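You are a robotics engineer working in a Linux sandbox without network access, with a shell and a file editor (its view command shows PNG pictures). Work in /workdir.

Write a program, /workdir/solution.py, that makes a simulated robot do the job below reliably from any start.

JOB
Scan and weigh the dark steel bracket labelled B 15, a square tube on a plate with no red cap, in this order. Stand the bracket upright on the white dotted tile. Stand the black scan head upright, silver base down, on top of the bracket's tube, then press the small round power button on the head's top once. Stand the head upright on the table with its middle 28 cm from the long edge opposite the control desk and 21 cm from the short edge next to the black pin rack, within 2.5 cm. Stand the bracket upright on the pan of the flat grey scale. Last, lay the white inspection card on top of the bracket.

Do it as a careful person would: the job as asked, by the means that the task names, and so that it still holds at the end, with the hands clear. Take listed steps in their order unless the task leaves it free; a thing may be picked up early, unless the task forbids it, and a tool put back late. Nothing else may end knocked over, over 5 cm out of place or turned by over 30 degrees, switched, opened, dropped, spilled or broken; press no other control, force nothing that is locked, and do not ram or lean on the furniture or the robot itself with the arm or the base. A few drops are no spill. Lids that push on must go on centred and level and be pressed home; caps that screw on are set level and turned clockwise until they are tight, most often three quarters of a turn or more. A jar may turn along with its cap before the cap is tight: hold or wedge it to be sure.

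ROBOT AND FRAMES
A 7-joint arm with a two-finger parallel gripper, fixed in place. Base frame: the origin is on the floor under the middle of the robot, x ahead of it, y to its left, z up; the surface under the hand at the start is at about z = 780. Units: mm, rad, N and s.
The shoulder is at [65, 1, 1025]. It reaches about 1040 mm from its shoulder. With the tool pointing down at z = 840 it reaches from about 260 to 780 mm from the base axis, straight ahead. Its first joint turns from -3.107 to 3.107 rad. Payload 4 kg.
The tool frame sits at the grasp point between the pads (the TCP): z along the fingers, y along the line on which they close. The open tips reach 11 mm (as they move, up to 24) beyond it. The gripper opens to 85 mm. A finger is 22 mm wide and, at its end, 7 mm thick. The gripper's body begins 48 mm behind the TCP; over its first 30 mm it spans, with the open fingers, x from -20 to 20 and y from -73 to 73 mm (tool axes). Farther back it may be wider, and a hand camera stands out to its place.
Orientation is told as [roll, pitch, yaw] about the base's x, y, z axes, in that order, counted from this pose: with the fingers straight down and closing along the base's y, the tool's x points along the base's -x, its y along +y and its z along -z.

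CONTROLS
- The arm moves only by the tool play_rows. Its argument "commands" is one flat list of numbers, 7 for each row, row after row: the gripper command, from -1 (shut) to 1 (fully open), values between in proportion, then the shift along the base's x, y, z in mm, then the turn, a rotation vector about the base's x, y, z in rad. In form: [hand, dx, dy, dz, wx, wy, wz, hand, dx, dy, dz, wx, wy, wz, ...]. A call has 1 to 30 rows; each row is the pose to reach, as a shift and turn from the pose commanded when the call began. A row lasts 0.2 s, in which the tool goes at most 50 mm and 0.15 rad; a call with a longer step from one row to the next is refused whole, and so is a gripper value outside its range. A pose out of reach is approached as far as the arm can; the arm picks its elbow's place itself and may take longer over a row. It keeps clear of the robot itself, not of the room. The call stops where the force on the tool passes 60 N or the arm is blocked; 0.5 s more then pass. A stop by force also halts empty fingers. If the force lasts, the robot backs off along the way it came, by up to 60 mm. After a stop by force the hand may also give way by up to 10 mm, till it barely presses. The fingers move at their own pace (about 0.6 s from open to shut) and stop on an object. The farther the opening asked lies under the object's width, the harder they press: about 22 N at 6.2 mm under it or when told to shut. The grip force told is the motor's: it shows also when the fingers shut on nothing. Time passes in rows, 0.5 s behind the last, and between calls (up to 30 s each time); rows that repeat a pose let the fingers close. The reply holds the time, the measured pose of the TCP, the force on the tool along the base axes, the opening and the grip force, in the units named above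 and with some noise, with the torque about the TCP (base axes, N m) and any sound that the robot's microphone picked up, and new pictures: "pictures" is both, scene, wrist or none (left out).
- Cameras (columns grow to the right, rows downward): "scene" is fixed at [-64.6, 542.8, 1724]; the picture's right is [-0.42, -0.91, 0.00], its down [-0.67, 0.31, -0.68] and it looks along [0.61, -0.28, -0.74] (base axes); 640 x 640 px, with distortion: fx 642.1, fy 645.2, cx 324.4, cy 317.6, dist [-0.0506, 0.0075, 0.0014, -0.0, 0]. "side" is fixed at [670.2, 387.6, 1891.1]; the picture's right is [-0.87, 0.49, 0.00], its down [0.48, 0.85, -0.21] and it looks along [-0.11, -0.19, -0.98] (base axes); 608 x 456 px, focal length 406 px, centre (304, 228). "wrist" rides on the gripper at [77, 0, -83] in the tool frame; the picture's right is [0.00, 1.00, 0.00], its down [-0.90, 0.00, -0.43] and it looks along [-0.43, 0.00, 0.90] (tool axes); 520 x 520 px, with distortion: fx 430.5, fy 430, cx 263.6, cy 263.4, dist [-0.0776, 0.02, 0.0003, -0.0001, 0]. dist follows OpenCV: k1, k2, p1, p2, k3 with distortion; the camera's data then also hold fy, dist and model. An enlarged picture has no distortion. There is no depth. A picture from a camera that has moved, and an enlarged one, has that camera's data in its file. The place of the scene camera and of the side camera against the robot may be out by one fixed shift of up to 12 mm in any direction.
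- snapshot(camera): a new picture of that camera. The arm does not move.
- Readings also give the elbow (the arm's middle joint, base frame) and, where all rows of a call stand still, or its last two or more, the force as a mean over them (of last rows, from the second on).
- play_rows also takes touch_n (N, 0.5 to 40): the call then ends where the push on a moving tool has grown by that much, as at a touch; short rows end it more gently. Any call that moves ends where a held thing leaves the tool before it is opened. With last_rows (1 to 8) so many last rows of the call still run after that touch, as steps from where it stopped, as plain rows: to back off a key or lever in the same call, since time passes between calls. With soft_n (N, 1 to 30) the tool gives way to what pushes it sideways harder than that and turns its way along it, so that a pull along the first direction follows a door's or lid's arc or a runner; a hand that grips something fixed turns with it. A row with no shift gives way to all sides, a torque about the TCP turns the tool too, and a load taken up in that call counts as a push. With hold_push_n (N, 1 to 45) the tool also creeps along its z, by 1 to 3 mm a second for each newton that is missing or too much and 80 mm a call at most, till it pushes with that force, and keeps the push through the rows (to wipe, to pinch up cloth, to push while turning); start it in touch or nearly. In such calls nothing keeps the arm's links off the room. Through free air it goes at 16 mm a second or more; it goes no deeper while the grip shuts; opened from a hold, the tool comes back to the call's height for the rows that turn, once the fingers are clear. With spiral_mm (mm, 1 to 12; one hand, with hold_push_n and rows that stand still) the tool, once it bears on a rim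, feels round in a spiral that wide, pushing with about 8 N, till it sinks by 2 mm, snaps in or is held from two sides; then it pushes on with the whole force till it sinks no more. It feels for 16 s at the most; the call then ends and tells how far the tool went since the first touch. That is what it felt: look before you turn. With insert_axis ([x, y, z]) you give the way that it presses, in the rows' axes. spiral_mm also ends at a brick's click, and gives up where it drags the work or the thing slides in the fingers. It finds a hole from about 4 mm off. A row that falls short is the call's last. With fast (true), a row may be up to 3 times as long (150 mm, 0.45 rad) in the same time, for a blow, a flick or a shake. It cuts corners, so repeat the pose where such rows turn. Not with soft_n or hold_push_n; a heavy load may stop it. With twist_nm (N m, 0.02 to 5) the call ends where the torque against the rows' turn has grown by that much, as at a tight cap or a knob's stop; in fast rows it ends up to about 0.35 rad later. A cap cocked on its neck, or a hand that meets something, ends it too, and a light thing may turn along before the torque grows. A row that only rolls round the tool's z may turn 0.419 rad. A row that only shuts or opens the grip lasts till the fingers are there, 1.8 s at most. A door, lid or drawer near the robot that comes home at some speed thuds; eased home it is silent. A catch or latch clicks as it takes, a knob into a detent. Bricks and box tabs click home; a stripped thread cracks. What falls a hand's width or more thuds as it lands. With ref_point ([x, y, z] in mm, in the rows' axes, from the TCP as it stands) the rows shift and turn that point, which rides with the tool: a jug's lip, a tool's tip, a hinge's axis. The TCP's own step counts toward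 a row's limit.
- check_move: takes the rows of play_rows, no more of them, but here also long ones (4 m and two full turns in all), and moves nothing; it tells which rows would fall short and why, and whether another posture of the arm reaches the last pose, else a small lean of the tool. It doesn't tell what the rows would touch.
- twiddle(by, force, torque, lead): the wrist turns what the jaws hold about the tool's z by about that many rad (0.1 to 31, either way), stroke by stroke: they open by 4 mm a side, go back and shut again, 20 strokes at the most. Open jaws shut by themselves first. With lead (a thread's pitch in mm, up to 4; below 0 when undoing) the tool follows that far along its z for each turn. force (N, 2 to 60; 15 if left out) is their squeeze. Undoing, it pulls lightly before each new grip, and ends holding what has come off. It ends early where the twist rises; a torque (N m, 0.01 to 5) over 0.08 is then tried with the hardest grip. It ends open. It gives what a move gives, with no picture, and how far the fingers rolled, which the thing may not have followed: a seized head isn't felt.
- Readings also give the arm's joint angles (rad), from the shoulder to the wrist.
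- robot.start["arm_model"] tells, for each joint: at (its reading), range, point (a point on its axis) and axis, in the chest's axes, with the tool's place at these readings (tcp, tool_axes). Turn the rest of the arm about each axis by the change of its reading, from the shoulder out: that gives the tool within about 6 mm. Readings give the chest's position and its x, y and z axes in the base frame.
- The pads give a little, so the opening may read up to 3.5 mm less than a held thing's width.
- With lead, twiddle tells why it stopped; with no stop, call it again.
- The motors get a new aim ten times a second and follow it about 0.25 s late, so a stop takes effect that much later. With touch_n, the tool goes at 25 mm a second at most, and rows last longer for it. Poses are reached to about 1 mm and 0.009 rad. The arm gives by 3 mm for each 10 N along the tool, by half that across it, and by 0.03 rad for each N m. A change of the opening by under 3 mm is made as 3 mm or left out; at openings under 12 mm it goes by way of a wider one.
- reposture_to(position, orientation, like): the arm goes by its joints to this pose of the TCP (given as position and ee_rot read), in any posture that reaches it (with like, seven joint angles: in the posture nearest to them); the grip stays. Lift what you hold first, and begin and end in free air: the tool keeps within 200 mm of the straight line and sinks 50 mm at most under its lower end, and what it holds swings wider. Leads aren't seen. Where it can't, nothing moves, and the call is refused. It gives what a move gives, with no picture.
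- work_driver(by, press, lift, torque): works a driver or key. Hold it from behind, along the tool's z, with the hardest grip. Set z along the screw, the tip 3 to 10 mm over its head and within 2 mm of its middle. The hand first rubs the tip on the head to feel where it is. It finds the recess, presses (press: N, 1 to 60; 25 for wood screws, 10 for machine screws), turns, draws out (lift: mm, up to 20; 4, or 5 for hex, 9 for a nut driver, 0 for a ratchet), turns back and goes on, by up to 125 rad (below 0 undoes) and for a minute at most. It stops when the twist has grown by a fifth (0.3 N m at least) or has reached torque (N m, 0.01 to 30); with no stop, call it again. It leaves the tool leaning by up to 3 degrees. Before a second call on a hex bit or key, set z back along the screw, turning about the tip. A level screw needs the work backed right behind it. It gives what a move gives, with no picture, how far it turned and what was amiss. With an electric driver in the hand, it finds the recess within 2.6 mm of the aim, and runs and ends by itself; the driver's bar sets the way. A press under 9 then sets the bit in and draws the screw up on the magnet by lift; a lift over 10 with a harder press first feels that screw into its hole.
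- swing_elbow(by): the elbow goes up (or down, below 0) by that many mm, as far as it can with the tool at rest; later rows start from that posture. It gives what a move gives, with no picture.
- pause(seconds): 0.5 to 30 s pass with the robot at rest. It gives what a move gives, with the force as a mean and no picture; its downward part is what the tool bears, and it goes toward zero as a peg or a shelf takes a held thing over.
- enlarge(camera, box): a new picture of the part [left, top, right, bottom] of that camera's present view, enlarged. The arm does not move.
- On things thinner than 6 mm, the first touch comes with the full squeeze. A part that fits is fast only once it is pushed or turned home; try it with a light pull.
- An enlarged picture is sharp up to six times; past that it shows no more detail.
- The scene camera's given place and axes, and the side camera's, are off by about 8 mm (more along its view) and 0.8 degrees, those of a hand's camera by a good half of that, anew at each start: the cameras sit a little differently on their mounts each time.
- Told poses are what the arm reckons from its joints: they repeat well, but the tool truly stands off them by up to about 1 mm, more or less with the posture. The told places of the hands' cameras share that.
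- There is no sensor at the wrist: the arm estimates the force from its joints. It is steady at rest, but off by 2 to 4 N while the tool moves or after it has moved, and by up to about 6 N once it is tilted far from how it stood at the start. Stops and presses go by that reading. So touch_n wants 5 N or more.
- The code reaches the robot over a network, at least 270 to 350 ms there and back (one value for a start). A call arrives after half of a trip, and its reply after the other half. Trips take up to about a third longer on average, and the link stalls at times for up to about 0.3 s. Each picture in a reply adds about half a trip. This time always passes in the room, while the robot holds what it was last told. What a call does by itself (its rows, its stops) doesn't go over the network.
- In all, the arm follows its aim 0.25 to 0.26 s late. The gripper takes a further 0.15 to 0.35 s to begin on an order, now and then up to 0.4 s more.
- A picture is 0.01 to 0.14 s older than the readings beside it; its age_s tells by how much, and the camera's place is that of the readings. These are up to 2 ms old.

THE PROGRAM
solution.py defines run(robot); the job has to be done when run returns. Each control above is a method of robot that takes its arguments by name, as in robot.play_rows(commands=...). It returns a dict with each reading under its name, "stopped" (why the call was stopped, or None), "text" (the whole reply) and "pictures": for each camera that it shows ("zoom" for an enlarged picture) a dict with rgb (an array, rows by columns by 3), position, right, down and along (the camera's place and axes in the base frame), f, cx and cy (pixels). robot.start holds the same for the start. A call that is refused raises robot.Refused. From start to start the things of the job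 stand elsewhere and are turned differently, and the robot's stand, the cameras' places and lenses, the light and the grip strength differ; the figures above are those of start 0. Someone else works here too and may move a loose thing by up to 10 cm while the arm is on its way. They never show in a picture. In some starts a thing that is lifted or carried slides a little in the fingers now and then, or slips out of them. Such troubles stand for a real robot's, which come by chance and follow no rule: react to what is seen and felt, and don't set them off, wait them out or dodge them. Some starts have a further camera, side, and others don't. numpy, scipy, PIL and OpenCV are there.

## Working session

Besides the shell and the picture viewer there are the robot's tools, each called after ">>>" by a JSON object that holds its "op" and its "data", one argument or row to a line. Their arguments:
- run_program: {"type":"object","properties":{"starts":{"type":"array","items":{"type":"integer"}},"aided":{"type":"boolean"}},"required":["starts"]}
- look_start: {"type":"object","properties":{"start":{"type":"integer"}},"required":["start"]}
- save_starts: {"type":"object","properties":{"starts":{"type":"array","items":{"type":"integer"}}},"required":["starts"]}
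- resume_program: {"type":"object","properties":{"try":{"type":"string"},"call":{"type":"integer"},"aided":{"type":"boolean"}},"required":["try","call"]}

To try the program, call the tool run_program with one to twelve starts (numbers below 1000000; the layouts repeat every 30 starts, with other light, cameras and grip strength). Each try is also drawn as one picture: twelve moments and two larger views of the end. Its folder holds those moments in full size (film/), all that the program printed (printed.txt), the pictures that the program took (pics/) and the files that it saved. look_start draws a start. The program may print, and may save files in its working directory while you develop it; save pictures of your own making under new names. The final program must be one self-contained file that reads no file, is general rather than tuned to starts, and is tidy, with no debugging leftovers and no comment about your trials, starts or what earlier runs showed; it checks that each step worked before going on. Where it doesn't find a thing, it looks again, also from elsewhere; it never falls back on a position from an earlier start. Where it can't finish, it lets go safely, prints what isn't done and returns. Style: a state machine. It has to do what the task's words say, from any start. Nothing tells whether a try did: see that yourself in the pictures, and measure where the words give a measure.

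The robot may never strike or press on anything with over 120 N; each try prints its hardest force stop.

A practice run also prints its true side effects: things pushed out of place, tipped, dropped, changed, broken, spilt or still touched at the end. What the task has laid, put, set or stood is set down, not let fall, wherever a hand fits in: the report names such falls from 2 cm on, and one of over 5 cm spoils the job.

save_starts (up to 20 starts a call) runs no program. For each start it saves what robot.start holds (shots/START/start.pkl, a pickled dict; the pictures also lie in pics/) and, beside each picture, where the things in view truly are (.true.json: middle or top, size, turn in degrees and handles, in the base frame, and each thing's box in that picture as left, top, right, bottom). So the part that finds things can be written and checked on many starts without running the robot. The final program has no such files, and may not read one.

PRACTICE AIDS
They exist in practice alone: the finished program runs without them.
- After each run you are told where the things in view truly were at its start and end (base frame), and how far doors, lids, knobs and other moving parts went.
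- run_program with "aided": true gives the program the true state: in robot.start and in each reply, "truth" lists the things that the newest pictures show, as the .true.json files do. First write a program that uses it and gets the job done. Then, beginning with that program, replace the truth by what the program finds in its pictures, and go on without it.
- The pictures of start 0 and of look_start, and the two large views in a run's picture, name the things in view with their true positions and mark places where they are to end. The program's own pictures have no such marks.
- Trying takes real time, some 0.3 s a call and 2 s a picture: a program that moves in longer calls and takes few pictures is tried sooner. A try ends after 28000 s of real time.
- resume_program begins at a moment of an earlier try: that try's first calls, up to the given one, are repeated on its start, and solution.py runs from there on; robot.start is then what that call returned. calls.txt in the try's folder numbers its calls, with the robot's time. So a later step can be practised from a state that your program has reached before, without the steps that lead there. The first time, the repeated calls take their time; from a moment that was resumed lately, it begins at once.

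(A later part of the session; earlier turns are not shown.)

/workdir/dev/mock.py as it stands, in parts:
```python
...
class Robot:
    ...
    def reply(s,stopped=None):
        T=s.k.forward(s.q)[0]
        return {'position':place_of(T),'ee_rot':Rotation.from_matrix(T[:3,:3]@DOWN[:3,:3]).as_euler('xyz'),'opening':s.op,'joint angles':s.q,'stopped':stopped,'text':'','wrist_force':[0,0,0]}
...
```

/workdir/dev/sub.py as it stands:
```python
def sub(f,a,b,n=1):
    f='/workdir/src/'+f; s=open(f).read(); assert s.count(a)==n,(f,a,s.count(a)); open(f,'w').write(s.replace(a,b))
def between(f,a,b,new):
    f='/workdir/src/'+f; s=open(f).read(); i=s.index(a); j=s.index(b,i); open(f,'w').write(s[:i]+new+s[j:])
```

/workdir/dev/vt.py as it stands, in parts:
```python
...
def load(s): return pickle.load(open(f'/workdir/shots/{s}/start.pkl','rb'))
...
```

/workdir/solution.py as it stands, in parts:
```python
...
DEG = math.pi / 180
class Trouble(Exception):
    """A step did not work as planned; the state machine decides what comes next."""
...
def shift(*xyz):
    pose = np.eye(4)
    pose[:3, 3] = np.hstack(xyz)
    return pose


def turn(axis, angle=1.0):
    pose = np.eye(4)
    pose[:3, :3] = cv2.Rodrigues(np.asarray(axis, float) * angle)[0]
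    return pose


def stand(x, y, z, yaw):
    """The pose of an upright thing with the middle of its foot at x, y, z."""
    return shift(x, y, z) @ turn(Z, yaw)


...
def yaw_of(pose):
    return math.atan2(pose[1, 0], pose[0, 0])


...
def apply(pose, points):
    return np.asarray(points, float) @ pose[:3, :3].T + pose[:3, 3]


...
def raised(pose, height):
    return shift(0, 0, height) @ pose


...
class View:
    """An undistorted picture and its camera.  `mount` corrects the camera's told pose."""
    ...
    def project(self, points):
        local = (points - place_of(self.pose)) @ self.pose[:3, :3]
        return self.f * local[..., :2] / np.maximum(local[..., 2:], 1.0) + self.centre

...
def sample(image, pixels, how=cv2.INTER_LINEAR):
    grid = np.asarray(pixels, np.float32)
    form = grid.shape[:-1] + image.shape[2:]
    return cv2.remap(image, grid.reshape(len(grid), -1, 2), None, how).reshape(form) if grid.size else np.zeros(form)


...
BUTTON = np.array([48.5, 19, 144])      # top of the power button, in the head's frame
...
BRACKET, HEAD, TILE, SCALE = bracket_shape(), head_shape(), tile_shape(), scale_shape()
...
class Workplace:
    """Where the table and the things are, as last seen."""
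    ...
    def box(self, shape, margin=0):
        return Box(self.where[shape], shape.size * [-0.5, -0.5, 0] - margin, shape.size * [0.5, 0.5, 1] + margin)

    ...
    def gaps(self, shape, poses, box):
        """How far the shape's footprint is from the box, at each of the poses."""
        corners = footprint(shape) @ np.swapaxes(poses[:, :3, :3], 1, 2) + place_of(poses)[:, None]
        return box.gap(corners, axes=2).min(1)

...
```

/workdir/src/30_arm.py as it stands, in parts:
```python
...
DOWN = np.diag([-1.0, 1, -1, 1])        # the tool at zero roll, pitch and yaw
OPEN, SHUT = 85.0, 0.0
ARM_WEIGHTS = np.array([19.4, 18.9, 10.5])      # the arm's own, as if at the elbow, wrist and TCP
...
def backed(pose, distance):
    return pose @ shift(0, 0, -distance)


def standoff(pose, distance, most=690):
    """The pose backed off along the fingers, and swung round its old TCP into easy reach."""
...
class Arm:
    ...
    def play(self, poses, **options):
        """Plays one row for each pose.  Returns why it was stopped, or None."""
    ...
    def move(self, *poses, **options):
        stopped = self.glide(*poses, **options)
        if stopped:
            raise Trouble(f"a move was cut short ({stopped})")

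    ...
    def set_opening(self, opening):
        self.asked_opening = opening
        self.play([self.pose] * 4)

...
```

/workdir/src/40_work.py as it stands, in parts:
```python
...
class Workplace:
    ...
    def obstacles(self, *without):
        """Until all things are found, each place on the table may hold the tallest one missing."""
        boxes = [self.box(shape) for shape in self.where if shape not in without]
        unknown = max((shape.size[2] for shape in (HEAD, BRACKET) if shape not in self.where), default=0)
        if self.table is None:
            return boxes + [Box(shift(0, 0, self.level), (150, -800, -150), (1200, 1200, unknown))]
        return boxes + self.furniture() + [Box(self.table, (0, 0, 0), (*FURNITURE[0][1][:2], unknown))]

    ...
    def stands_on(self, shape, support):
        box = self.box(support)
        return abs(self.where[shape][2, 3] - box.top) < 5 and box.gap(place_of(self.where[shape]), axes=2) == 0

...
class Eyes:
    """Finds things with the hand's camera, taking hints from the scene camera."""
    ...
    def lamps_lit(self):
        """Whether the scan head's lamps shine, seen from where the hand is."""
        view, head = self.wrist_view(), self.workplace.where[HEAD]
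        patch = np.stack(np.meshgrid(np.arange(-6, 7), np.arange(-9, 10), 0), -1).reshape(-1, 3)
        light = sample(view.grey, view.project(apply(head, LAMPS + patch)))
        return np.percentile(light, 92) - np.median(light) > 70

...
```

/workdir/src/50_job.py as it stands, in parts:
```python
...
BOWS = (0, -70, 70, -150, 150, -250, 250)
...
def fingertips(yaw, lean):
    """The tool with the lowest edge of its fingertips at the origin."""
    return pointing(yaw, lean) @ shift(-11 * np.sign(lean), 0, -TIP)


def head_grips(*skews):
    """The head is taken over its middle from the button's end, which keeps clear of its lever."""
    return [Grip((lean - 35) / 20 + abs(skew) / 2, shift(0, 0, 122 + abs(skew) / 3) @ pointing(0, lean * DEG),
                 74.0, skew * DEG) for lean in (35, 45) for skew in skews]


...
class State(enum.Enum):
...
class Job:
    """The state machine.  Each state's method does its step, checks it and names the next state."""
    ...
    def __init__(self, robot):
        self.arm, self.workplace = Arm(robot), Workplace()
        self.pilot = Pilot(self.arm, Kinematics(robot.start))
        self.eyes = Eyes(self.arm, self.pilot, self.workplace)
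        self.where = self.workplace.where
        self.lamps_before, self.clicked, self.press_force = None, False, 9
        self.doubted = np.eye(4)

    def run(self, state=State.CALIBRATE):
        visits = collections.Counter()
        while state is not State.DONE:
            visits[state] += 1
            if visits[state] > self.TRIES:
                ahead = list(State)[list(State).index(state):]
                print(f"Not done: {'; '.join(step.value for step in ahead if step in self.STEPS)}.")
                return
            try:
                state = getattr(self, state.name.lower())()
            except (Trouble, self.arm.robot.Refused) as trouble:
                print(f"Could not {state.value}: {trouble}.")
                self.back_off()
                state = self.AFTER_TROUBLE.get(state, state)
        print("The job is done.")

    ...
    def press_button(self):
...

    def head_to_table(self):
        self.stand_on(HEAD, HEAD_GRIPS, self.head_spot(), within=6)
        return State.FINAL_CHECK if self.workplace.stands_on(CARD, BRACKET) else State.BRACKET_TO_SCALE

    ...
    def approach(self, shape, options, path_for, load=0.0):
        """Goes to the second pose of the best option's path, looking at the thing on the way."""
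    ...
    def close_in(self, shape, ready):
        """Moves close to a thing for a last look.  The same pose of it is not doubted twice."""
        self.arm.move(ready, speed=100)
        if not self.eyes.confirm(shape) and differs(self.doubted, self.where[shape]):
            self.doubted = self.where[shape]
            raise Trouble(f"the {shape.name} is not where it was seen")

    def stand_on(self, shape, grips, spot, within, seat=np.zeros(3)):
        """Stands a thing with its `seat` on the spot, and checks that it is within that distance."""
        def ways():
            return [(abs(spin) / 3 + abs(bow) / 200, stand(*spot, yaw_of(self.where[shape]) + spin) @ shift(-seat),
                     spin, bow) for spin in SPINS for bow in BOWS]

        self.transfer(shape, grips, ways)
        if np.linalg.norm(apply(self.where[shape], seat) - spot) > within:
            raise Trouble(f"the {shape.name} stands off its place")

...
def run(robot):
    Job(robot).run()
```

```bash
cd /workdir; cat src/40_work.py
```

```text
# --------------------------------------------------------------------------- the workplace

TABLE_LEVEL = 780.0                     # roughly; it is measured before anything is touched
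CLEARANCE = 28.0                        # kept under a carried thing
SAG = 7.0                               # more of it over other things, in case it sinks in the fingers
# From the table's corner: the table, control desk, pin rack, welding jig and stamping place.
FURNITURE = [((0, 0, -150), (890, 1340, 0)), ((645, 480, 0), (890, 1065, 150)), ((565, 35, 0), (605, 300, 70)),
             ((770, -300, 0), (1100, 480, 400)), ((255, 1055, 0), (890, 1340, 30)), ((255, 1250, 0), (890, 1340, 90))]
SUPPORTS = {BRACKET: (TILE, SCALE), HEAD: (BRACKET, TILE, SCALE), CARD: (BRACKET, TILE, SCALE)}


def pointing(yaw, lean):
    """The tool pointing down, with its camera toward `yaw` and leaning over to that side."""
    return turn(Z, yaw) @ turn(Y, lean) @ turn(Z, math.pi) @ DOWN


def bearing(pose):
    """The direction of a pose's place as seen from the shoulder."""
    return math.atan2(pose[1, 3] - SHOULDER[1], pose[0, 3] - SHOULDER[0])


def footprint(shape):
    parts = np.meshgrid(np.linspace(-0.5, 0.5, 7), np.linspace(-0.5, 0.5, 5), 0)
    return np.stack(parts, -1).reshape(-1, 3) * shape.size


def curve(start, goal, spin, bow):
    """Level poses from start to the goal's place, bowed to the side and turning by `spin`."""
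    parts = np.linspace(0, 1, 22)
    way = (place_of(goal) - place_of(start)) * [1, 1, 0]
    turned = np.clip(1.4 * parts - 0.25, 0, 1) * spin
    return np.array([shift(part * way + bow * math.sin(math.pi * part) * np.cross(Z, unit(way)))
                     @ upright(start, start[2, 3]) @ turn(Z, angle) for part, angle in zip(parts, turned)])


class Workplace:
    """Where the table and the things are, as last seen."""

    def __init__(self):
        self.level, self.table, self.where, self.handled = TABLE_LEVEL, None, {}, set()

    def box(self, shape, margin=0):
        return Box(self.where[shape], shape.size * [-0.5, -0.5, 0] - margin, shape.size * [0.5, 0.5, 1] + margin)

    def furniture(self):
        return [Box(self.table, low, high) for low, high in FURNITURE]

    def obstacles(self, *without):
        """Until all things are found, each place on the table may hold the tallest one missing."""
        boxes = [self.box(shape) for shape in self.where if shape not in without]
        unknown = max((shape.size[2] for shape in (HEAD, BRACKET) if shape not in self.where), default=0)
        if self.table is None:
            return boxes + [Box(shift(0, 0, self.level), (150, -800, -150), (1200, 1200, unknown))]
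        return boxes + self.furniture() + [Box(self.table, (0, 0, 0), (*FURNITURE[0][1][:2], unknown))]

    def supports(self, shape):
        return [self.box(other) for other in SUPPORTS.get(shape, ()) if other in self.where]

    def ground(self, shape, points):
        """The level at which the shape would rest at these points; 0 where it can't be."""
        levels = np.full(np.shape(points)[:-1], self.level)
        for box in self.supports(shape):
            levels = np.maximum(levels, box.top * (box.gap(points, axes=2) == 0))
        if self.table is not None:
            table, *fixed = self.furniture()
            free = [box.gap(points, axes=2) > 0 for box in fixed]
            levels = levels * np.all(free + [table.gap(points, axes=2) < 5], 0)
        return levels

    def slopes(self):
        """Planes that fall from an edge of the tile or the scale down to the table."""
        return [self.where[shape] @ turn(Z, quarter * math.pi / 2)
                @ shift(shape.size[quarter % 2] / 2, 0, shape.size[2]) @ turn(Y, lean * DEG)
                for shape in (TILE, SCALE) for quarter in range(4) for lean in (8, 14, 21)]

    def hover(self, shape, pose):
        """How far the shape's lowest corner is over the table."""
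        return apply(pose, footprint(shape))[:, 2].min() - self.level

    def leans(self, shape, pose):
        """Whether the shape could rest in this tilted pose, propped up by the tile or the scale."""
        foot, props = apply(pose, footprint(shape)), [self.box(TILE), self.box(SCALE)]
        gaps = np.array([box.gap(foot, axes=2) for box in props])
        sunk = np.array([box.top - foot[:, 2] for box in props]) * (gaps == 0)
        tilt = math.acos(min(pose[2, 2], 1))
        return gaps.min() < 3 and sunk.max() < 6 and -5 < self.hover(shape, pose) < 24 and 2.5 * DEG < tilt < 35 * DEG

    def stands_on(self, shape, support):
        box = self.box(support)
        return abs(self.where[shape][2, 3] - box.top) < 5 and box.gap(place_of(self.where[shape]), axes=2) == 0

    def gaps(self, shape, poses, box):
        """How far the shape's footprint is from the box, at each of the poses."""
        corners = footprint(shape) @ np.swapaxes(poses[:, :3, :3], 1, 2) + place_of(poses)[:, None]
        return box.gap(corners, axes=2).min(1)

    def crowding(self, shape, poses):
        """For each pose of a thing on the table: from 0 in the open to 1 against something."""
        gaps = [self.gaps(shape, poses, box) for box in self.obstacles(shape) if box.top > self.level + 5]
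        return np.maximum(1 - np.min(gaps, 0) / 25, 0)

    def carry_route(self, shape, start, goal, spin, bow):
        """Poses for a carried thing: low, and rising in good time over whatever lies under it."""
        poses = curve(start, goal, spin, bow)
        floor = np.r_[start[2, 3], np.full(len(poses) - 2, self.level), goal[2, 3]]
        for box in self.obstacles(shape):
            gaps = self.gaps(shape, poses, box)
            near = gaps < 30
            if box.top > start[2, 3] + 25:      # a tall neighbour is left behind, not climbed
                near &= (gaps < gaps[0] - 1) | (gaps == 0) & (np.arange(len(poses)) > 1)
            floor = np.where(near, np.maximum(floor, box.top + SAG), floor)
        along = np.r_[0, np.cumsum(np.linalg.norm(np.diff(place_of(poses), axis=0), axis=1))]
        poses[:, 2, 3] = np.max(floor - 1.3 * np.abs(along - along[:, None]), 1) + CLEARANCE
        return poses


class Eyes:
    """Finds things with the hand's camera, taking hints from the scene camera."""

    FAR, NEAR = 260, 120                # how far from a thing the fingers are for a look at it

    def __init__(self, arm, pilot, workplace):
        self.arm, self.pilot, self.workplace = arm, pilot, workplace
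        self.mount, self.calibrated = np.eye(4), False

    def picture(self, camera):
        return self.arm.robot.snapshot(camera=camera)["pictures"][camera]

    def wrist_view(self):
        view = View(self.picture("wrist"), self.mount)
        half = self.arm.opening / 2
        for side in (-1, 1):
            finger = [(x, side * y, z) for x in (-14, 14)
                      for y, z in ((half - 3, 24), (half + 11, 24), (half - 12, -45), (75, -45))]
            view.cover(apply(self.arm.pose, finger))
        return view

    def look_at(self, pose, side=0.0, lean=0.15, aside=(0, 0), distance=FAR, insist=0.3):
        """Points the camera at a place, from about `side` rad off the far side of it."""
        def path_for(yaw):
            return [standoff(shift(place_of(pose)) @ pointing(yaw, lean) @ shift(*aside, 0), distance)]

        options = [(insist * abs(off), bearing(pose) + side + off) for off in np.linspace(-2.8, 2.8, 15)]
        room = self.workplace.obstacles()
        self.pilot.begin(options, path_for, room, room)

    def match(self, shape, view, guess, within, step=7.0):
        """The best score and pose of a thing near the guess.  Its last known pose is favoured."""
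        workplace, hits = self.workplace, [(0.0, guess)]
        for other in (HEAD, BRACKET):
            if other in workplace.where and other not in [shape, *SUPPORTS.get(shape, ())]:
                view.cover(workplace.box(other).corners)
        tops = [box.top for box in workplace.supports(shape) if box.gap(place_of(guess), axes=2) < within]
        for level in [workplace.level] + tops:
            def allowed(points):
                return workplace.ground(shape, points) == level

            plane = shift(*place_of(guess)[:2], level)
            found = [(*search(shape, view, plane, within, allowed, step, loose=not self.calibrated), 0.0)]
            if guess is workplace.where.get(shape):
                found.append((*settle(shape, [upright(guess, level)], view), 0.05))
            hits += [(merit + favour, upright(pose, level))
                     for pose, merit, favour in found if merit and allowed(place_of(pose))]
        if shape in workplace.handled and within < 300 and max(merit for merit, _ in hits) < shape.least + 0.25:
            hits += self.match_leaning(shape, view, [pose for _, pose in hits])
        return max(hits, key=lambda hit: hit[0])

    def match_leaning(self, shape, view, guesses):
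        """Scores and poses of a thing that may have come to lean on the tile or the scale."""
        workplace, hits = self.workplace, []

        def allowed(points):
            return (points[:, 2] > workplace.level + 3) & (points[:, 2] < workplace.level + 20)

        found = [search(shape, view, slope, 140, allowed) for slope in workplace.slopes()
                 if apart(slope, guesses[0]) < 220]
        for guess in guesses + leaders([(merit, pose) for pose, merit in found if merit], 4):
            pose = refine(shape, guess, view, loose=True, tilting=True)
            hover, ray = workplace.hover(shape, pose), place_of(pose) - place_of(view.pose)
            if abs(hover) < 11:
                pose = refine(shape, shift(-hover * ray / ray[2]) @ pose, view, tilting=True)
            if workplace.leans(shape, pose):
                hits.append((score(shape, pose, view) - (0.0 if guess is guesses[0] else 0.03), pose))
        return hits

    def sight(self, shape):
        """Looks for a thing near its last known place, from where the hand is.  Tells if it is seen."""
        merit, pose = self.match(shape, self.wrist_view(), self.workplace.where[shape], 130)
        if merit >= shape.least:
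            self.workplace.where[shape] = pose
        return merit >= shape.least

    def confirm(self, shape):
        """Tells, from close by, whether a thing is still where it was last seen."""
        return settle(shape, [self.workplace.where[shape]], self.wrist_view())[1] > 0.25

    def guesses(self, shape):
        """Places to look for a thing: where it was, where the scene camera sees it, everywhere."""
        level = self.workplace.level
        if shape in self.workplace.where:
            yield self.workplace.where[shape], 0.0
            yield self.workplace.where[shape], 1.5
        for side in (0.0, -1.5):
            yield self.match(shape, View(self.picture("scene")), shift(560, 180, level), 700, step=9)[1], side
        for y, x in itertools.product((250, 500, 750, 0, -250), (400, 700)):
            yield shift(x, y, level), 0.0

    def find(self, shape):
        """Looks about till the thing is seen clearly, near the middle of a picture."""
        for guess, side in self.guesses(shape):
            with contextlib.suppress(Trouble):
                for _ in range(2):
                    self.look_at(raised(guess, shape.size[2] / 2), side)
                    merit, pose = self.match(shape, self.wrist_view(), guess, 270)
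                    if merit >= shape.least and apart(pose, guess) < 70:
                        self.workplace.where[shape] = pose
                        return
                    if merit < 0.7 * shape.least or apart(pose, guess) < 70:
                        break
                    guess = pose
        raise Trouble(f"the {shape.name} is nowhere to be seen")

    def look_for_pen(self):
        """Notes the marker pen if it lies near the card, where it could be in the way."""
        beyond = shift(110, 90, 0) @ self.workplace.where[CARD]
        self.look_at(beyond, distance=300)
        view = self.wrist_view()
        for shape in (CARD, SCALE, TILE):
            view.cover(self.workplace.box(shape, margin=5).corners)
        merit, pose = self.match(PEN, view, beyond, 270, step=5)
        if merit >= PEN.least:
            self.workplace.where[PEN] = pose

    def locate(self, shape):
        if not self.sight(shape):
            self.find(shape)

    def lamps_lit(self):
        """Whether the scan head's lamps shine, seen from where the hand is."""
        view, head = self.wrist_view(), self.workplace.where[HEAD]
        patch = np.stack(np.meshgrid(np.arange(-6, 7), np.arange(-9, 10), 0), -1).reshape(-1, 3)
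        light = sample(view.grey, view.project(apply(head, LAMPS + patch)))
        return np.percentile(light, 92) - np.median(light) > 70

    def calibrate(self):
        """Finds how the hand's camera sits, and the table's level, from four views of the tile."""
        tile, views = self.workplace.where[TILE], []
        for side, lean, aside in ((-1.7, 0.5, (0, -35)), (0.0, -0.1, (-25, 60)),
                                  (1.7, 0.5, (10, 35)), (0.0, 0.2, (-10, -60))):
            self.look_at(tile @ shift(0, 0, TILE.size[2]), side, lean, aside, insist=1.5)
            view = self.wrist_view()
            pose, merit = search(TILE, view, tile, 70, loose=True)
            if merit >= TILE.least and abs(wrap(yaw_of(pose) - yaw_of(tile))) < 0.2:
                views.append((view, *dark_spots(view, pose, DOTS, 5)))
        views = [(view, dots, pixels) for view, dots, pixels in views if len(dots) > 15]
        if len(views) < 3:
            raise Trouble("the tile is out of sight")

        def unpack(values):
            return shift(values[:3]) @ turn(values[3:6]), shift(values[6:9]) @ tile @ turn(Z, values[9])

        def errors(values):
            """The misses in units of their usual size; a shift of a whole view counts for less."""
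            mount, pose = unpack(values)
            misses = [values[:3] / 6, values[3:6] / 0.01, (pose[2, 3] - TABLE_LEVEL) / 5]
            for view, dots, pixels in views:
                view.pose = view.told @ mount
                miss = view.project(apply(pose, dots)) - pixels
                misses.append(np.ravel(miss - 0.95 * miss.mean(0)) / 0.2)
            return np.hstack(misses)

        values = least_squares(errors, np.zeros(10), loss="soft_l1", x_scale="jac").x
        if np.percentile(np.abs(errors(values)), 75) > 1.5 or np.linalg.norm(values[:3]) > 30:
            raise Trouble("the views of the tile don't agree")
        self.mount, self.workplace.where[TILE] = unpack(values)
        self.workplace.level, self.calibrated = self.workplace.where[TILE][2, 3], True

    def find_edge(self, middle, outward):
        """The point, straight `outward` of `middle` or inward of it, where the table top ends."""
        inside = shift(middle - 40 * outward)
        self.look_at(inside, wrap(math.atan2(-outward[1], -outward[0]) - bearing(inside)), distance=330)
        view, across = self.wrist_view(), np.arange(-190.0, 190)
        best, found = 25, None
        for slant in np.linspace(-0.06, 0.06, 13):
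            along = np.linspace(-130, 130, 66)[:, None] * (np.cross(Z, outward) + slant * outward)
            points = middle + across[:, None, None] * outward + along
            light, shown = sample(view.grey, view.project(points)), view.shows(points)
            shown = shown[:-4] & shown[4:]
            drop = np.sum((light[:-4] - light[4:]) * shown, 1) / np.maximum(shown.sum(1), 40)
            if drop.max() > best:
                best, found = drop.max(), middle + (across[drop.argmax()] + 2) * outward
        if found is None:
            raise Trouble("the table's edge is out of sight")
        return found

    def measure_table(self):
        level = self.workplace.level
        left = self.find_edge(np.array([220, 550, level]), -X)
        right = self.find_edge(np.array([220, -100, level]), -X)
        end = self.find_edge(np.array([right[0] + 220, -370, level]), -Y)
        along = unit(left - right)
        self.workplace.table = stand(*(right + along * ((end - right) @ along)), math.atan2(-along[0], along[1]))
```

```bash
cd /workdir; cat src/20_things.py; cat dev/press3.py dev/build.sh dev/pres.py dev/x4.py; cat dev/log.py dev/resume.py; ls runs | tail -30
```

```text
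# ------------------------------------------------------------------------ the job's things

TUBE = np.array([0.0, 0, 70])           # middle of the tube's rim, in the bracket's frame
BUTTON = np.array([48.5, 19, 144])      # top of the power button, in the head's frame
LAMPS = np.array([3.5, 21.5, 143])      # between the head's two lamps
SEAT = np.array([5.5, 2, 0])            # goes over the tube's middle: a press then can't tip the head
PAN = np.array([0, 18, 18])             # middle of the pan, in the scale's frame
TARE = np.array([55, -86, 19])          # the scale's button, in its frame
DOTS = np.array([(12.0 * column, 12 * row - 21, 16) for column in range(-3, 4) for row in range(6)])  # the tile's
HEAD_SPOT = np.array([280.0, 210.0])    # from the table's long and short edge


def bracket_shape():
    """Its origin is under the tube's middle; the plate reaches farther on one side."""
    shape, plate = Shape("bracket", (124, 96, 70), 0.45), 8.75 * X
    shape.block((-29.3, -27.1, 10), (29.3, 27.1, 70), tone=-1, weight=0.7)
    shape.patch(TUBE, 27.9 * X, 25.7 * Y, fine=True, weight=0.5)
    shape.patch(5 * Z, 33.3 * X, 31 * Y, corner=4, tone=-1, weight=0.5, fine=True)
    shape.patch(plate + 2 * Z, 54.8 * X, 44.6 * Y, corner=8, tone=-1)
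    shape.patch(plate + 3 * Z, 51.6 * X, 41.6 * Y, corner=8, tone=1, weight=0.5, fine=True)
    for hole in ((42, -31.5, 6), (-42.5, -31.5, 6), (-42.5, 31.5, 6)):
        shape.disc(plate + hole, 4, 6, fine=True, weight=0.7)
    shape.patch(np.array([0, -27.5, 43]), 22 * X, 10 * Z, tone=1, weight=0.5, fine=True)
    return shape.finish()


def head_shape():
    shape = Shape("scan head", (163, 108, 197), 0.45)
    shape.block((-73, -35.5, 68), (73, 35.5, 141), corner=5, tone=-1)
    shape.block((-69, -22.5, 142), (-7, 22.5, 175), corner=5, tone=-1, weight=0.3)
    shape.block((-17, -4.5, 182), (8, 4.5, 196), weight=0.7, fine=True)
    shape.solids.append((np.array([-50, -4.5, 178]), np.array([8, 4.5, 181])))
    shape.patch(55 * Z, 80 * X, 52 * Y, weight=0.5)
    shape.patch(np.array([-39.5, 0, 176]), 23 * X, 15.5 * Y, tone=1, weight=1.5)
    shape.patch(np.array([40, -13, 142]), 28 * X, 11 * Y, tone=-1, fine=True)
    shape.patch(np.array([29.5, -35.6, 106.5]), 22.5 * X, 14.5 * Z, tone=1, weight=1.5)
    return shape.finish()


def tile_shape():
    shape = Shape("tile", (100, 100, 16), 0.5)
    shape.patch(16 * Z, 50 * X, 50 * Y, tone=1)
    for dot in DOTS:
        shape.disc(dot, 2.1, 4, tone=-1, weight=0.5, fine=True)
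    return shape.finish()


def scale_shape():
    shape = Shape("scale", (170, 220, 18), 0.5)
    shape.patch(17 * Z, 85 * X, 110 * Y, corner=20)
    shape.patch(np.array([0, -86, 18]), 30 * X, 12 * Y, weight=1.5)
    shape.disc(TARE, 9, 8, tone=-1, weight=2.5)
    return shape.finish()


def card_shape():
    shape = Shape("card", (127, 76, 1.5), 0.65)
    shape.patch(1.5 * Z, 63.5 * X, 38 * Y, tone=1)
    return shape.finish()


def pen_shape():
    shape = Shape("marker pen", (140, 20, 18), 0.47)
    shape.patch(9 * Z, 68 * X, 9.5 * Y, tone=1)
    return shape.finish()


BRACKET, HEAD, TILE, SCALE = bracket_shape(), head_shape(), tile_shape(), scale_shape()
CARD, PEN = card_shape(), pen_shape()
WEIGHTS = {BRACKET: 5.0, HEAD: 18.5}


# ---- practice only: many presses, in several ways
class Trial(Job):
    def lit(self):
        view = View(self.arm.reply['pictures']['wrist'], self.eyes.mount)
        patch = np.stack(np.meshgrid(np.arange(-22, 23), np.arange(-8, 9), 0), -1).reshape(-1, 3)
        light = sample(view.grey, view.project(apply(self.where[HEAD], np.array([40, -13, 142]) + patch)))
        return np.percentile(light, 94) - np.percentile(light, 20) > 70

    def flip(self):
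        now = self.lit()
        changed, self.state = now != self.state, now
        return int(changed)

    def rows(self, heights):
        rows = [[2 * self.arm.asked_opening / OPEN - 1, 0, 0, h, 0, 0, 0] for h in heights]
        self.arm.read(self.arm.robot.play_rows(commands=np.ravel(rows).tolist(), pictures='wrist'))
        return self.flip()

    def press_button(self):
        def path_for(option):
            press = self.where[HEAD] @ shift(BUTTON) @ fingertips(*option)
            return [standoff(press, Eyes.FAR - 40), standoff(press, Eyes.NEAR), raised(press, 35), press]

        options = [(abs(yaw) / 60, (yaw * DEG, 35 * DEG)) for yaw in (0, -25, 25)]
        yaw, _ = self.approach(HEAD, lambda: options, path_for)
        self.arm.set_opening(SHUT)
        self.state, arm, rng = False, self.arm, np.random.default_rng(0)
        out = open('res.txt', 'w')
        for name, lean, roll, opening, speed, lift in VARIANTS:
            aside = (opening / 2 + 3.5 if opening > 10 else 0) + (0 if not roll else 3.5 if opening > 10 else 7)
            press = self.where[HEAD] @ shift(BUTTON) @ turn(Z, yaw) @ turn(X, roll * DEG) @ shift(0, aside, 0) @ fingertips(0, lean * DEG) @ shift(0, 0, 12 if opening > 80 else 1.5)
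            arm.move(raised(press, 35), speed=80)
            if opening != arm.asked_opening:
                arm.set_opening(opening)
            arm.move(raised(press, 12), speed=80)
            arm.feel(raised(press, -12), 8, speed=6)
            bottom = arm.pose[2, 3] - press[2, 3]
            words = []
            for _ in range(COUNT):
                above = 5 if speed < 20 else 10
                if not words:
                    arm.play([raised(press, bottom + 14)] * 2)
                arm.play([shift(*rng.normal(0, 0.7, 2), bottom + above + rng.normal(0, 0.3)) @ press] * 2, **({} if words else {'pictures': 'wrist'}))
                if not words:
                    self.flip()
                way = above + 4
                count = min(math.ceil(way / (0.2 * speed)), 29)
                a = self.rows([-way * k / count for k in range(1, count + 1)] + [-way] * (1 + (speed > 20)))
                force = arm.reply['wrist_force'][2]
                b = self.rows(lift)
                words.append(f'{a}{b}')
            print(name, f'{bottom:.1f} {force:.0f}', *words, file=out, flush=True)
        arm.move(raised(press, 35))
        return State.DONE


def run(robot):
    Trial(robot).run()


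FAST, COUNT = [30, 30], 16
VARIANTS = [('edge30', 30, 0, 40, 4, FAST), ('corner28', 28, 15, 40, 4, FAST), ('corner15', 15, 12, 40, 4, FAST),
            ('open15', 15, 12, 85, 4, FAST), ('open28', 28, 12, 85, 4, FAST)]
#!/bin/sh
cd /workdir
if [ "$1" = final ]; then cat src/*.py > solution.py; else cat src/*.py dev/debug.py $1 > solution.py; fi
python3 -m py_compile solution.py && wc -l solution.py
import sys,glob,collections
R=collections.defaultdict(list); B=collections.defaultdict(list)
for run in sys.argv[1:]:
    for f in sorted(glob.glob(f'/workdir/runs/{int(run):03d}_*/res.txt')):
        for l in open(f):
            w=l.split(); R[w[0]].append(w[3:]); B[w[0]].append(w[1]+'/'+w[2])
for k,v in R.items():
    a=[x for r in v for x in r]
    print(f'{k:14s} n {len(a)} down-bad {sum(x[0]=="0" for x in a)} up-bad {sum(x[1:2]=="1" for x in a)} per start',*[sum(x[0]=="0" or x[1:2]=="1" for x in r) for r in v],'|',*B[k][:4])
import glob,json,cv2,numpy as np
# the wrist pictures just before and after the press: those taken while the camera looks at the raised head
rows=[]
for d in sorted(glob.glob('runs/037_*')):
    fs=sorted(glob.glob(d+'/pics/*_wrist.png'))
    info=[(f,json.load(open(f[:-4]+'.json'))) for f in fs]
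    calls=[l.split() for l in open(d+'/calls.txt')]
    snaps=[int(c[0]) for c in calls if c[3]=='snapshot']
    allp=[f for f in sorted(glob.glob(d+'/pics/*.png')) if not f.split('/')[-1].startswith('000_')]
    # two snapshots in a row with the same camera place = sight + lamps_lit before the press
    k=[i for i in range(len(snaps)-1) if snaps[i+1]==snaps[i]+1 and allp[i].endswith('wrist.png') and allp[i+1].endswith('wrist.png')]
    print(d,len(snaps),len(allp),[snaps[i] for i in k])
    i=k[0]
    ims=[cv2.resize(cv2.imread(allp[j]),(250,250),interpolation=cv2.INTER_AREA) for j in (i-1,i+1,i+3)]
    cv2.putText(ims[0],d[-4:],(4,20),0,0.7,(0,0,255),2)
    rows.append(np.hstack(ims))
cv2.imwrite('v/press037.png',np.hstack([np.vstack(rows[:5]),np.vstack(rows[5:])]))
"""python3 dev/log.py RUN[:START],... [state-regex] [q] : short log.  Without a state only the notable lines."""
import sys,glob,re
files=[]
for run in sys.argv[1].split(','):
    n,_,s=run.partition(':')
    files+=sorted(glob.glob(f'/workdir/runs/{int(n):03d}_start{s or "*"}/log.txt'))
for f in files:
    print('==',f.split('/')[-2]); st=''; see=[]; conf=[]; holding=False
    for l in open(f):
        l=l.rstrip()
        if l.startswith('STATE'): st=l.split()[1]
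        if len(sys.argv)>2:
            if re.search(sys.argv[2],st) and not re.fullmatch(r"   \. \d+ snapshot \{'camera': '\w+'\}",l):
                l=re.sub(r' T\[[^]]*\]','',l); l=re.sub(r'stopped in row \d+: the force on the tool changed[^"]*?\'','touch',l)
                l=re.sub(r' q( -?\d\.\d){7}','',l) if len(sys.argv)<4 else l
                print(l[:220].replace('   . ',' ').replace('  ',' '))
        elif l.startswith('  SEE'): see.append(re.search(r' (\d\.\d\d) ',l)[1])
        elif l.startswith('  SIGHT'):
            m=re.search(r'err \[(.*?)\] (\S+)$',l); e=[float(x) for x in m[1].split()]+[float(m[2])] if m else [0]
            w,sc=re.search(r' (\d+) (\d\.\d\d) ',l).groups()
            if 'marker' in l or 'MISSED' in l or (max(map(abs,e))>(60 if w=='700' else 3.5) and (st!='calibrate' or w=='700')) or float(sc)<0.5: print(st,l[:100])
            see=[]
        elif l.startswith('confirm'): conf.append(('P' if st[0]=='p' else l.split()[-3][0])+l.split()[-2].lstrip('0'))
        elif l.startswith('   .'):
            op=re.search(r' op (\S+) ',l); op=float(op[1]) if op else 85
            moved=re.search(r'\[(bracket|scan head|tile|scale|card) \(.*',l)
            odd=moved and ((op>83 and st!='card_to_edge' and ' play 4 ' not in l) or re.search(r'\[(tile|scale) ',l) or any(float(t)>(7 if n=='card' else 3) for n,t in re.findall(r'\[([a-z ]+) \([^)]*, (\S+)\)\]',l)))
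            if odd or re.search(r'REFUSED|left the tool|heard|fell|out of reach|passed|blocked',l) and not (st=='card_to_edge' and 'left the tool' in l) and not (st=='press_button' and 'click' in l):
                print(st,re.sub(r' T\[[^]]*\]| q( -?\d\.\d){7}','',l)[:230].replace('   . ',' '))
        elif l.startswith(('  MOUNT','  TABLE')): pass
        elif not l.startswith(('STATE','  PLAN')): print(re.sub(r'(\.\d\d)\d+',r'\1',l)[:200])
    print('  confirm',' '.join(conf))
"""python3 dev/resume.py RUN_DIR STATE : builds a solution.py that begins in STATE with what that run knew."""
import sys,re,pickle,os,numpy as np
d,state=sys.argv[1:3]
start=int(d.rstrip('/').split('start')[-1])
log=open(d+'/log.txt').read()
t=re.search(r'TABLE \[(.*?)\] (\S+)',log); level=float(re.search(r'level (\S+)',log)[1])
st=pickle.load(open(f'/workdir/shots/{start%30}/start.pkl','rb'))
open('/tmp/resume_tail.py','w').write(f'''

def _run(robot):
    print('arm_model' in robot.start)
    robot.start.setdefault('arm_model', {st['arm_model']!r})
    job = Job(robot)
    job.eyes.mount, job.eyes.calibrated = np.array({np.load(d+'/mount.npy').tolist()}), True
    job.workplace.level = {level}
    job.workplace.table = stand(*{[float(x) for x in t[1].split()]}, {float(t[2])} * DEG)
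    for shape in (TILE, SCALE, HEAD, BRACKET):
        job.eyes.find(shape)
    job.workplace.handled.add(CARD)
    job.run(State.{state})
''')
os.system('sh /workdir/dev/build.sh /tmp/resume_tail.py')
038_start7702
039_start7702
040_start7702
041_start7702
042_start110
042_start113
042_start1213
042_start1216
042_start7702
042_start7704
042_start7715
042_start99
043_start110
043_start113
043_start1213
043_start1216
043_start7702
043_start7704
043_start7715
043_start99
044_start110
044_start113
044_start1213
044_start1216
044_start4501
044_start7701
044_start7702
044_start7705
044_start7706
044_start99
```

```bash
cd /workdir; python3 dev/pres.py 42; python3 dev/pres.py 43; python3 dev/pres.py 44; cat runs/044_start7702/res.txt; for d in runs/044_*; do echo $d $(awk '{print $1,$2,$3}' $d/res.txt); done; ls runs/044_start7702 runs/044_start7702/film; cat dev/debug.py
```

```text
l15            n 72 down-bad 1 up-bad 0 per start 0 1 0 0 0 0 0 0 | -1.5/6 -0.8/6 -0.5/8 0.1/9
l30            n 72 down-bad 2 up-bad 0 per start 0 0 0 1 0 1 0 0 | -1.8/7 -1.0/4 -0.7/9 0.1/7
l30crawl       n 72 down-bad 1 up-bad 1 per start 0 0 0 0 0 2 0 0 | -1.6/6 -1.0/5 -0.5/7 -0.2/8
l30v12         n 72 down-bad 4 up-bad 0 per start 0 0 1 2 0 0 1 0 | -1.6/7 -0.6/4 -0.3/7 0.1/8
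l30v70         n 72 down-bad 43 up-bad 1 per start 9 9 5 7 8 0 2 3 | -1.7/6 -0.9/6 -0.7/7 -0.2/6
l45            n 72 down-bad 0 up-bad 1 per start 0 0 0 1 0 0 0 0 | -1.6/5 -1.2/6 -1.1/8 -0.0/9
corner         n 72 down-bad 2 up-bad 0 per start 0 1 0 0 0 0 0 1 | -2.8/4 -2.0/4 -1.8/6 -1.4/8
gap            n 72 down-bad 23 up-bad 1 per start 5 6 4 2 4 0 0 3 | -1.6/7 -1.0/7 -0.8/7 0.1/9
single         n 72 down-bad 0 up-bad 0 per start 0 0 0 0 0 0 0 0 | -3.2/3 -2.4/5 -2.1/8 -1.6/10
singlecorner   n 72 down-bad 0 up-bad 0 per start 0 0 0 0 0 0 0 0 | -4.0/5 -3.0/4 -3.0/7 -2.3/10
edge30         n 160 down-bad 3 up-bad 0 per start 1 0 0 0 0 1 1 0 0 0 | -1.3/4 -1.0/5 -0.8/5 -0.3/8
corner28       n 160 down-bad 1 up-bad 0 per start 0 0 0 0 0 1 0 0 0 0 | -2.4/5 -1.8/6 -1.7/7 -0.9/7
corner15       n 160 down-bad 1 up-bad 0 per start 0 0 0 0 0 0 0 0 0 1 | -2.3/6 -1.8/6 -1.6/7 -1.0/8
open15         n 160 down-bad 109 up-bad 30 per start 15 9 9 16 9 16 0 6 13 16 | -6.1/7 -3.9/6 -2.6/6 -2.4/6
open28         n 160 down-bad 64 up-bad 11 per start 10 1 2 16 0 16 0 0 4 16 | -4.0/6 -3.3/6 -3.0/8 -2.2/7
edge30 0.0 9 10 10 10 10 10 10 10 10 10 10 10 10 00 10 10 10
corner28 -0.5 10 10 10 10 10 10 10 10 10 10 10 10 10 10 10 10 10
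corner15 -0.1 7 10 10 10 10 10 10 10 10 10 10 10 10 10 10 10 10
open15 -1.8 10 10 10 10 10 10 10 10 10 10 10 10 10 10 10 10 10
open28 -2.1 10 10 10 10 10 10 10 10 10 10 10 10 10 10 10 10 10
runs/044_start110 edge30 -1.3 4 corner28 -2.4 5 corner15 -2.3 6 open15 -6.1 7 open28 -4.0 6
runs/044_start113 edge30 -1.0 5 corner28 -1.8 6 corner15 -1.8 6 open15 -3.9 6 open28 -3.3 6
runs/044_start1213 edge30 -0.8 5 corner28 -1.7 7 corner15 -1.6 7 open15 -2.6 6 open28 -3.0 8
runs/044_start1216 edge30 -0.3 8 corner28 -0.9 7 corner15 -1.0 8 open15 -2.4 6 open28 -2.2 7
runs/044_start4501 edge30 -2.2 4 corner28 -3.1 4 corner15 -3.0 5 open15 -4.6 5 open28 -5.0 5
runs/044_start7701 edge30 -0.8 7 corner28 -1.6 7 corner15 -1.6 8 open15 -3.1 6 open28 -3.0 8
runs/044_start7702 edge30 0.0 9 corner28 -0.5 10 corner15 -0.1 7 open15 -1.8 10 open28 -2.1 10
runs/044_start7705 edge30 -1.5 9 corner28 -2.2 8 corner15 -2.0 6 open15 -4.7 8 open28 -4.3 7
runs/044_start7706 edge30 -2.9 4 corner28 -4.9 6 corner15 -3.7 4 open15 -7.5 5 open28 -6.3 6
runs/044_start99 edge30 -1.2 9 corner28 -1.6 9 corner15 -1.2 6 open15 -3.3 7 open28 -2.8 7
runs/044_start7702:
calls.txt
film
film.png
pics
printed.txt
res.txt
solution.py

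runs/044_start7702/film:
00_0s.png
01_36s.png
02_65s.png
03_92s.png
04_132s.png
05_194s.png
06_244s.png
07_342s.png
08_474s.png
09_589s.png
10_690s.png
11_796s.png


# ---- development logging (not part of the final program)
import time as _time
np.set_printoptions(precision=1, suppress=True, linewidth=200)
_NAMES = {'welded bracket': BRACKET, 'black scan head': HEAD, 'calibration tile': TILE, 'parts scale pan': SCALE, 'index card': CARD}
_KNOWN = ('time_s', 'position', 'ee_rot', 'wrist_force', 'ft_torque', 'opening', 'finger_force', 'joint angles', 'elbow',
          'chest position', 'chest axes', "joints allow a turn about the tool's z of")


class _Logged:
    def __init__(self, robot):
        self.robot, self.start, self.Refused, self.n, self.truth, self.told = robot, robot.start, robot.Refused, 0, {}, {}
        self.shots, self.state, self.last = [], '', {k: robot.start[k] for k in ('position', 'ee_rot', 'opening')}

    def __getattr__(self, name):
        def call(**kw):
            try:
                r = getattr(self.robot, name)(**kw)
            except self.Refused as e:
                print('   . REFUSED', name, str(e)[:200])
                raise
            self.n += 1
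            note = ''
            for t in r.get('truth', []):
                if t['name'] in _NAMES:
                    sh = _NAMES[t['name']]
                    c = t.get('centre', t.get('top'))
                    z = t['foot_top_z'][0] if 'foot_top_z' in t else 780
                    self.truth[sh] = stand(c[0], c[1] + (18 if sh is SCALE else 0), z, t['yaw'] * DEG) @ shift(-8.75 * (sh is BRACKET), 0, 0)
                    now = (*c, t['yaw'], t.get('tilt', 0))
                    if sh in self.told and np.abs(np.subtract(now, self.told[sh])).max() > 1.5:
                        note += f' [{sh.name} {now}]'
                    self.told[sh] = now
                elif t['name'] == 'welding table top':
                    self.corner = np.array(t['top']) - [445, 670, 0]
                elif t.get('now') and t['name'] not in ('near clamp arm', 'air supply valve'):
                    note += f" [{t['name']} {t['now']}]"
            if name in ('snapshot', 'enlarge'):
                print(f'   . {self.n} {name} {kw}{note}')
                for cam, pic in r['pictures'].items():
                    self.shots.append((cam, list(pic['position']), pic['age_s'] if 'age_s' in pic else 0, self.state, self.last,
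                                       {t['name']: t for t in r.get('truth', []) if t['name'] in _NAMES}))
                with open('shots.pkl', 'wb') as f:
                    __import__('pickle').dump(self.shots, f)
                return r
            self.last = {k: r[k] for k in ('position', 'ee_rot', 'opening')}
            extra = [l[:70] for l in r['text'].split('\n') if l.split(':')[0] not in _KNOWN and not l.startswith('mean force')]
            opts = {k: v for k, v in kw.items() if k not in ('commands', 'position', 'orientation', 'like')}
            print(f"   . {self.n} {r['time_s']:.0f}s {name[:4]} {len(kw.get('commands', [])) // 7} {opts or ''} p{r['position']} F{r['wrist_force']} T{r['ft_torque']} op {r['opening']} {r['finger_force']}",
                  'q', ' '.join(f'{a:.1f}' for a in r['joint angles']), extra or '', note)
            return r
        return call


def _error(robot, shape, pose):
    if shape not in robot.truth:
        return ''
    t = robot.truth[shape]
    d = place_of(pose) - place_of(t)
    return f"err {d} {wrap(yaw_of(pose) - yaw_of(t), math.pi if shape is CARD else 2 * math.pi) / DEG:.1f}"


_search, _run = search, run


def run(robot):
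    global search
    robot = _Logged(robot)

    def search(shape, view, *a, **k):
        pose, merit = _search(shape, view, *a, **k)
        if pose is not None:
            print(f'  SEE {shape.name} {merit:.2f} {place_of(pose)} {yaw_of(pose) / DEG:.0f}', _error(robot, shape, pose))
        return pose, merit

    sight = Eyes.match

    def sighted(self, shape, view, guess, within, step=7.0):
        merit, pose = sight(self, shape, view, guess, within, step)
        print(f'  SIGHT {shape.name} {within} {merit:.2f}', 'MISSED' * (merit < shape.least), f'{place_of(pose)} {_error(robot, shape, pose)}')
        return merit, pose
    Eyes.match = sighted

    def confirm(self, shape):
        pose, merit = settle(shape, [self.workplace.where[shape]], self.wrist_view())
        print('confirm', shape.name, round(merit, 2), round(apart(pose, self.workplace.where[shape]), 1))
        return merit > 0.25
    Eyes.confirm = confirm

    def wrap_state(name):
        method = getattr(Job, name)

        def logged(self):
            print(f'STATE {name} cpu {_time.process_time():.0f}')
            robot.state = name
            result = method(self)
            if name == 'calibrate':
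                m = self.eyes.mount
                print('  MOUNT', m[:3, 3], Rotation.from_matrix(m[:3, :3]).as_rotvec() / DEG, 'level', self.workplace.level, _error(robot, TILE, self.where[TILE]))
                np.save('mount.npy', m)
            if name == 'measure_table':
                print('  TABLE', place_of(self.workplace.table), yaw_of(self.workplace.table) / DEG, getattr(robot, 'corner', ''))
            return result
        setattr(Job, name, logged)

    for state in State:
        if hasattr(Job, state.name.lower()):
            wrap_state(state.name.lower())
    rank = Pilot.rank

    def ranked(self, options, *a):
        t0 = _time.process_time()
        plans = rank(self, options, *a)
        if plans:
            o = plans[0].option
            o = [(round(x.cost, 1), x.width, round(x.skew / DEG)) if isinstance(x, Grip) else np.round(place_of(x) if np.ndim(x) == 2 else x, 2).tolist() for x in (o if isinstance(o, tuple) else [o])]
            print(f'  PLAN {plans[0].cost - min(c for c, _ in options):.1f} {o} {plans[0].posture} cpu {_time.process_time() - t0:.1f}')
        return plans
    Pilot.rank = ranked
    import sys

    class Tee:
        def __init__(self):
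            self.file, self.out = open('log.txt', 'w'), sys.stdout

        def write(self, text):
            self.file.write(text)
            self.file.flush()
            if text.startswith(('Could', 'Not done', 'The job')):
                self.out.write(text[:110] + '\n')

        def flush(self):
            pass
    with contextlib.redirect_stdout(Tee()):
        _run(robot)
```

```bash
cd /workdir; cat dev/sub.py; python3 - <<'E'
import json,glob,numpy as np,sys
sys.path.insert(0,'/workdir')
from solution import *
for s in range(30):
    T={}
    for f in glob.glob(f'shots/{s}/**/*.true.json',recursive=True):
        d=json.load(open(f)); d=d if isinstance(d,list) else d.get('things',d)
        for t in d: T[t['name']]=t
    t,sc=T['calibration tile'],T['parts scale pan']
    c=t.get('centre',t.get('top')); k=sc.get('centre',sc.get('top'))
    W=Workplace(); W.where[TILE]=stand(c[0],c[1],780,t['yaw']*DEG); W.where[SCALE]=stand(k[0],k[1]+18,780,sc['yaw']*DEG)
    poses=np.array([stand(c[0],c[1],796,a*DEG) for a in range(0,180,15)])
    g=W.gaps(BRACKET,poses,W.box(SCALE))
    if g.min()<25: print(s,c,k,sc['yaw'],g.round().astype(int))
E
```

```text
def sub(f,a,b,n=1):
    f='/workdir/src/'+f; s=open(f).read(); assert s.count(a)==n,(f,a,s.count(a)); open(f,'w').write(s.replace(a,b))
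def between(f,a,b,new):
    f='/workdir/src/'+f; s=open(f).read(); i=s.index(a); j=s.index(b,i); open(f,'w').write(s[:i]+new+s[j:])
2 [521.0, 180.0, 788.0] [700.0, 186.0, 798.0] 180.0 [32 22 16 16 21 32 46 32 21 16 16 22]
17 [378.0, 245.0, 788.0] [546.0, 262.0, 798.0] -180.0 [21 11  5  5 10 21 35 21 10  5  5 11]
27 [543.0, 189.0, 788.0] [696.0, 262.0, 798.0] 180.0 [ 6  2  0  0  0  6 20 14  6  0  0  0]
```

```bash
cd /workdir; python3 - <<'E'
import sys; sys.path.insert(0,'dev')
from sub import *
sub('40_work.py','''    def crowding(self, shape, poses):
        """For each pose of a thing on the table: from 0 in the open to 1 against something."""
        gaps = [self.gaps(shape, poses, box) for box in self.obstacles(shape) if box.top > self.level + 5]
''','''    def crowding(self, shape, poses, above=5):
        """For each pose of a thing: from 0 in the open to 1 against something over that height."""
        gaps = [self.gaps(shape, poses, box) for box in self.obstacles(shape) if box.top > self.level + above]
''')
sub('50_job.py','''            return [(abs(spin) / 3 + abs(bow) / 200, stand(*spot, yaw_of(self.where[shape]) + spin) @ shift(-seat),
                     spin, bow) for spin in SPINS for bow in BOWS]
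''','''            goals = np.array([stand(*spot, yaw_of(self.where[shape]) + spin) @ shift(-seat) for spin in SPINS])
            crowding = self.workplace.crowding(shape, goals, above=spot[2] + 1 - self.workplace.level)
            return [(abs(spin) / 3 + abs(bow) / 200 + 6 * tight ** 2, goal, spin, bow)
                    for goal, spin, tight in zip(goals, SPINS, crowding) for bow in BOWS]
''')
sub('50_job.py','''def head_grips(*skews):''','''def finger_corner(yaw):
    """The half-open tool with the lowest corner of one fingertip at the origin."""
    return turn(Z, yaw) @ turn(X, 12 * DEG) @ shift(0, HALF_OPEN / 2 + 7, 0) @ backed(fingertips(0, 15 * DEG), -2)


def head_grips(*skews):''')
sub('30_arm.py','OPEN, SHUT = 85.0, 0.0','OPEN, HALF_OPEN, SHUT = 85.0, 40.0, 0.0')
between('50_job.py','    def press_button(self):','    def head_to_table(self):','''    def press_button(self):
        def path_for(yaw):
            button = self.where[HEAD] @ shift(BUTTON)
            look, press = button @ fingertips(yaw, 15 * DEG), button @ finger_corner(yaw)
            return [standoff(look, Eyes.FAR - 40), standoff(look, Eyes.NEAR), raised(press, 35), press]

        options = [(abs(yaw) / 60, yaw * DEG) for yaw in (0, -25, 25, 50)]
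        far, near, ready, press = path_for(self.approach(HEAD, lambda: options, path_for))
        if self.lamps_before is None:
            self.lamps_before = self.eyes.lamps_lit()
        else:
            self.switched = self.eyes.lamps_lit() != self.lamps_before
        if not (self.switched or self.clicked):
            if not self.workplace.stands_on(HEAD, BRACKET):
                return State.HEAD_TO_BRACKET
            self.arm.set_opening(HALF_OPEN)
            self.close_in(HEAD, ready)
            self.push_button(press)
            self.arm.move(near, speed=80)
            self.arm.set_opening(OPEN)
            self.switched = self.eyes.lamps_lit() != self.lamps_before
        self.arm.move(far)
        if not (self.switched or self.clicked):
            raise Trouble("the button did not click and the lamps are as before")
        return State.HEAD_TO_TABLE

''')
sub('50_job.py','''    def stand_on(self, shape, grips''','''    def push_button(self, press):
        """One slow, steady push and a quick release, so that the switch does not bounce."""
        if self.arm.feel(raised(press, 6), 10, speed=20):
            raise Trouble("the finger met something")
        self.arm.feel(raised(self.arm.pose, -6 - self.press_depth), 25, speed=4)
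        self.clicked = "click" in self.arm.reply["text"]
        self.press_depth = min(self.press_depth + 2, 10)
        self.arm.play([raised(self.arm.pose, 30)] * 2)

    def stand_on(self, shape, grips''')
sub('50_job.py','self.lamps_before, self.clicked, self.press_force = None, False, 9','self.lamps_before, self.clicked, self.switched, self.press_depth = None, False, False, 6')
sub('50_job.py','''        print("The job is done.")''','''        print("The job is done." if self.switched else
              "Not sure: the power button clicked and was not pressed again, but the lamps are as before.")''')
E
cat > dev/press4.py <<'E'


# ---- practice only: the program's own press, many times over
class Trial(Job):
    def lit(self):
        view = View(self.arm.robot.snapshot(camera='wrist')['pictures']['wrist'], self.eyes.mount)
        patch = np.stack(np.meshgrid(np.arange(-22, 23), np.arange(-8, 9), 0), -1).reshape(-1, 3)
        light = sample(view.grey, view.project(apply(self.where[HEAD], np.array([40, -13, 142]) + patch)))
        return np.percentile(light, 94) - np.percentile(light, 20) > 70

    def push_button(self, press):
        rng, out = np.random.default_rng(0), open('res.txt', 'w')
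        state = self.lit()
        feel, forces = self.arm.feel, []

        def felt(*a, **k):
            r = feel(*a, **k)
            forces.append((self.arm.reply['wrist_force'][2], bool(self.arm.reply['stopped'])))
            return r
        self.arm.feel = felt
        for _ in range(41):
            self.press_depth = 6
            Job.push_button(self, shift(*rng.normal(0, 0.7, 2), rng.normal(0, 0.3)) @ press)
            now = self.lit()
            print(int(now != state), int(self.clicked), *forces[-1], file=out, flush=True)
            state = now
        self.arm.feel = feel

    def head_to_table(self):
        print('switched', self.switched, 'before', self.lamps_before)
        return State.DONE


def _run(robot):
    Trial(robot).run()
E
sh dev/build.sh dev/press4.py; python3 dev/unused.py; awk 'length>120' solution.py | head -3
```

```text
1610 solution.py
def survey
def bracket_to_tile
def head_into_reach
def head_to_bracket
def press_button
def head_to_table
def bracket_to_scale
def card_to_table
def card_to_edge
def card_to_bracket
def final_check
def head_to_table
[(1445, 133), (1446, 121), (1452, 122), (1469, 141), (1481, 128), (1487, 127), (1489, 206), (1513, 122), (1520, 143), (1539, 163), (1542, 130), (1556, 200), (1557, 136)]
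[]
_NAMES = {'welded bracket': BRACKET, 'black scan head': HEAD, 'calibration tile': TILE, 'parts scale pan': SCALE, 'index card': CARD}
_KNOWN = ('time_s', 'position', 'ee_rot', 'wrist_force', 'ft_torque', 'opening', 'finger_force', 'joint angles', 'elbow',
        self.robot, self.start, self.Refused, self.n, self.truth, self.told = robot, robot.start, robot.Refused, 0, {}, {}
```

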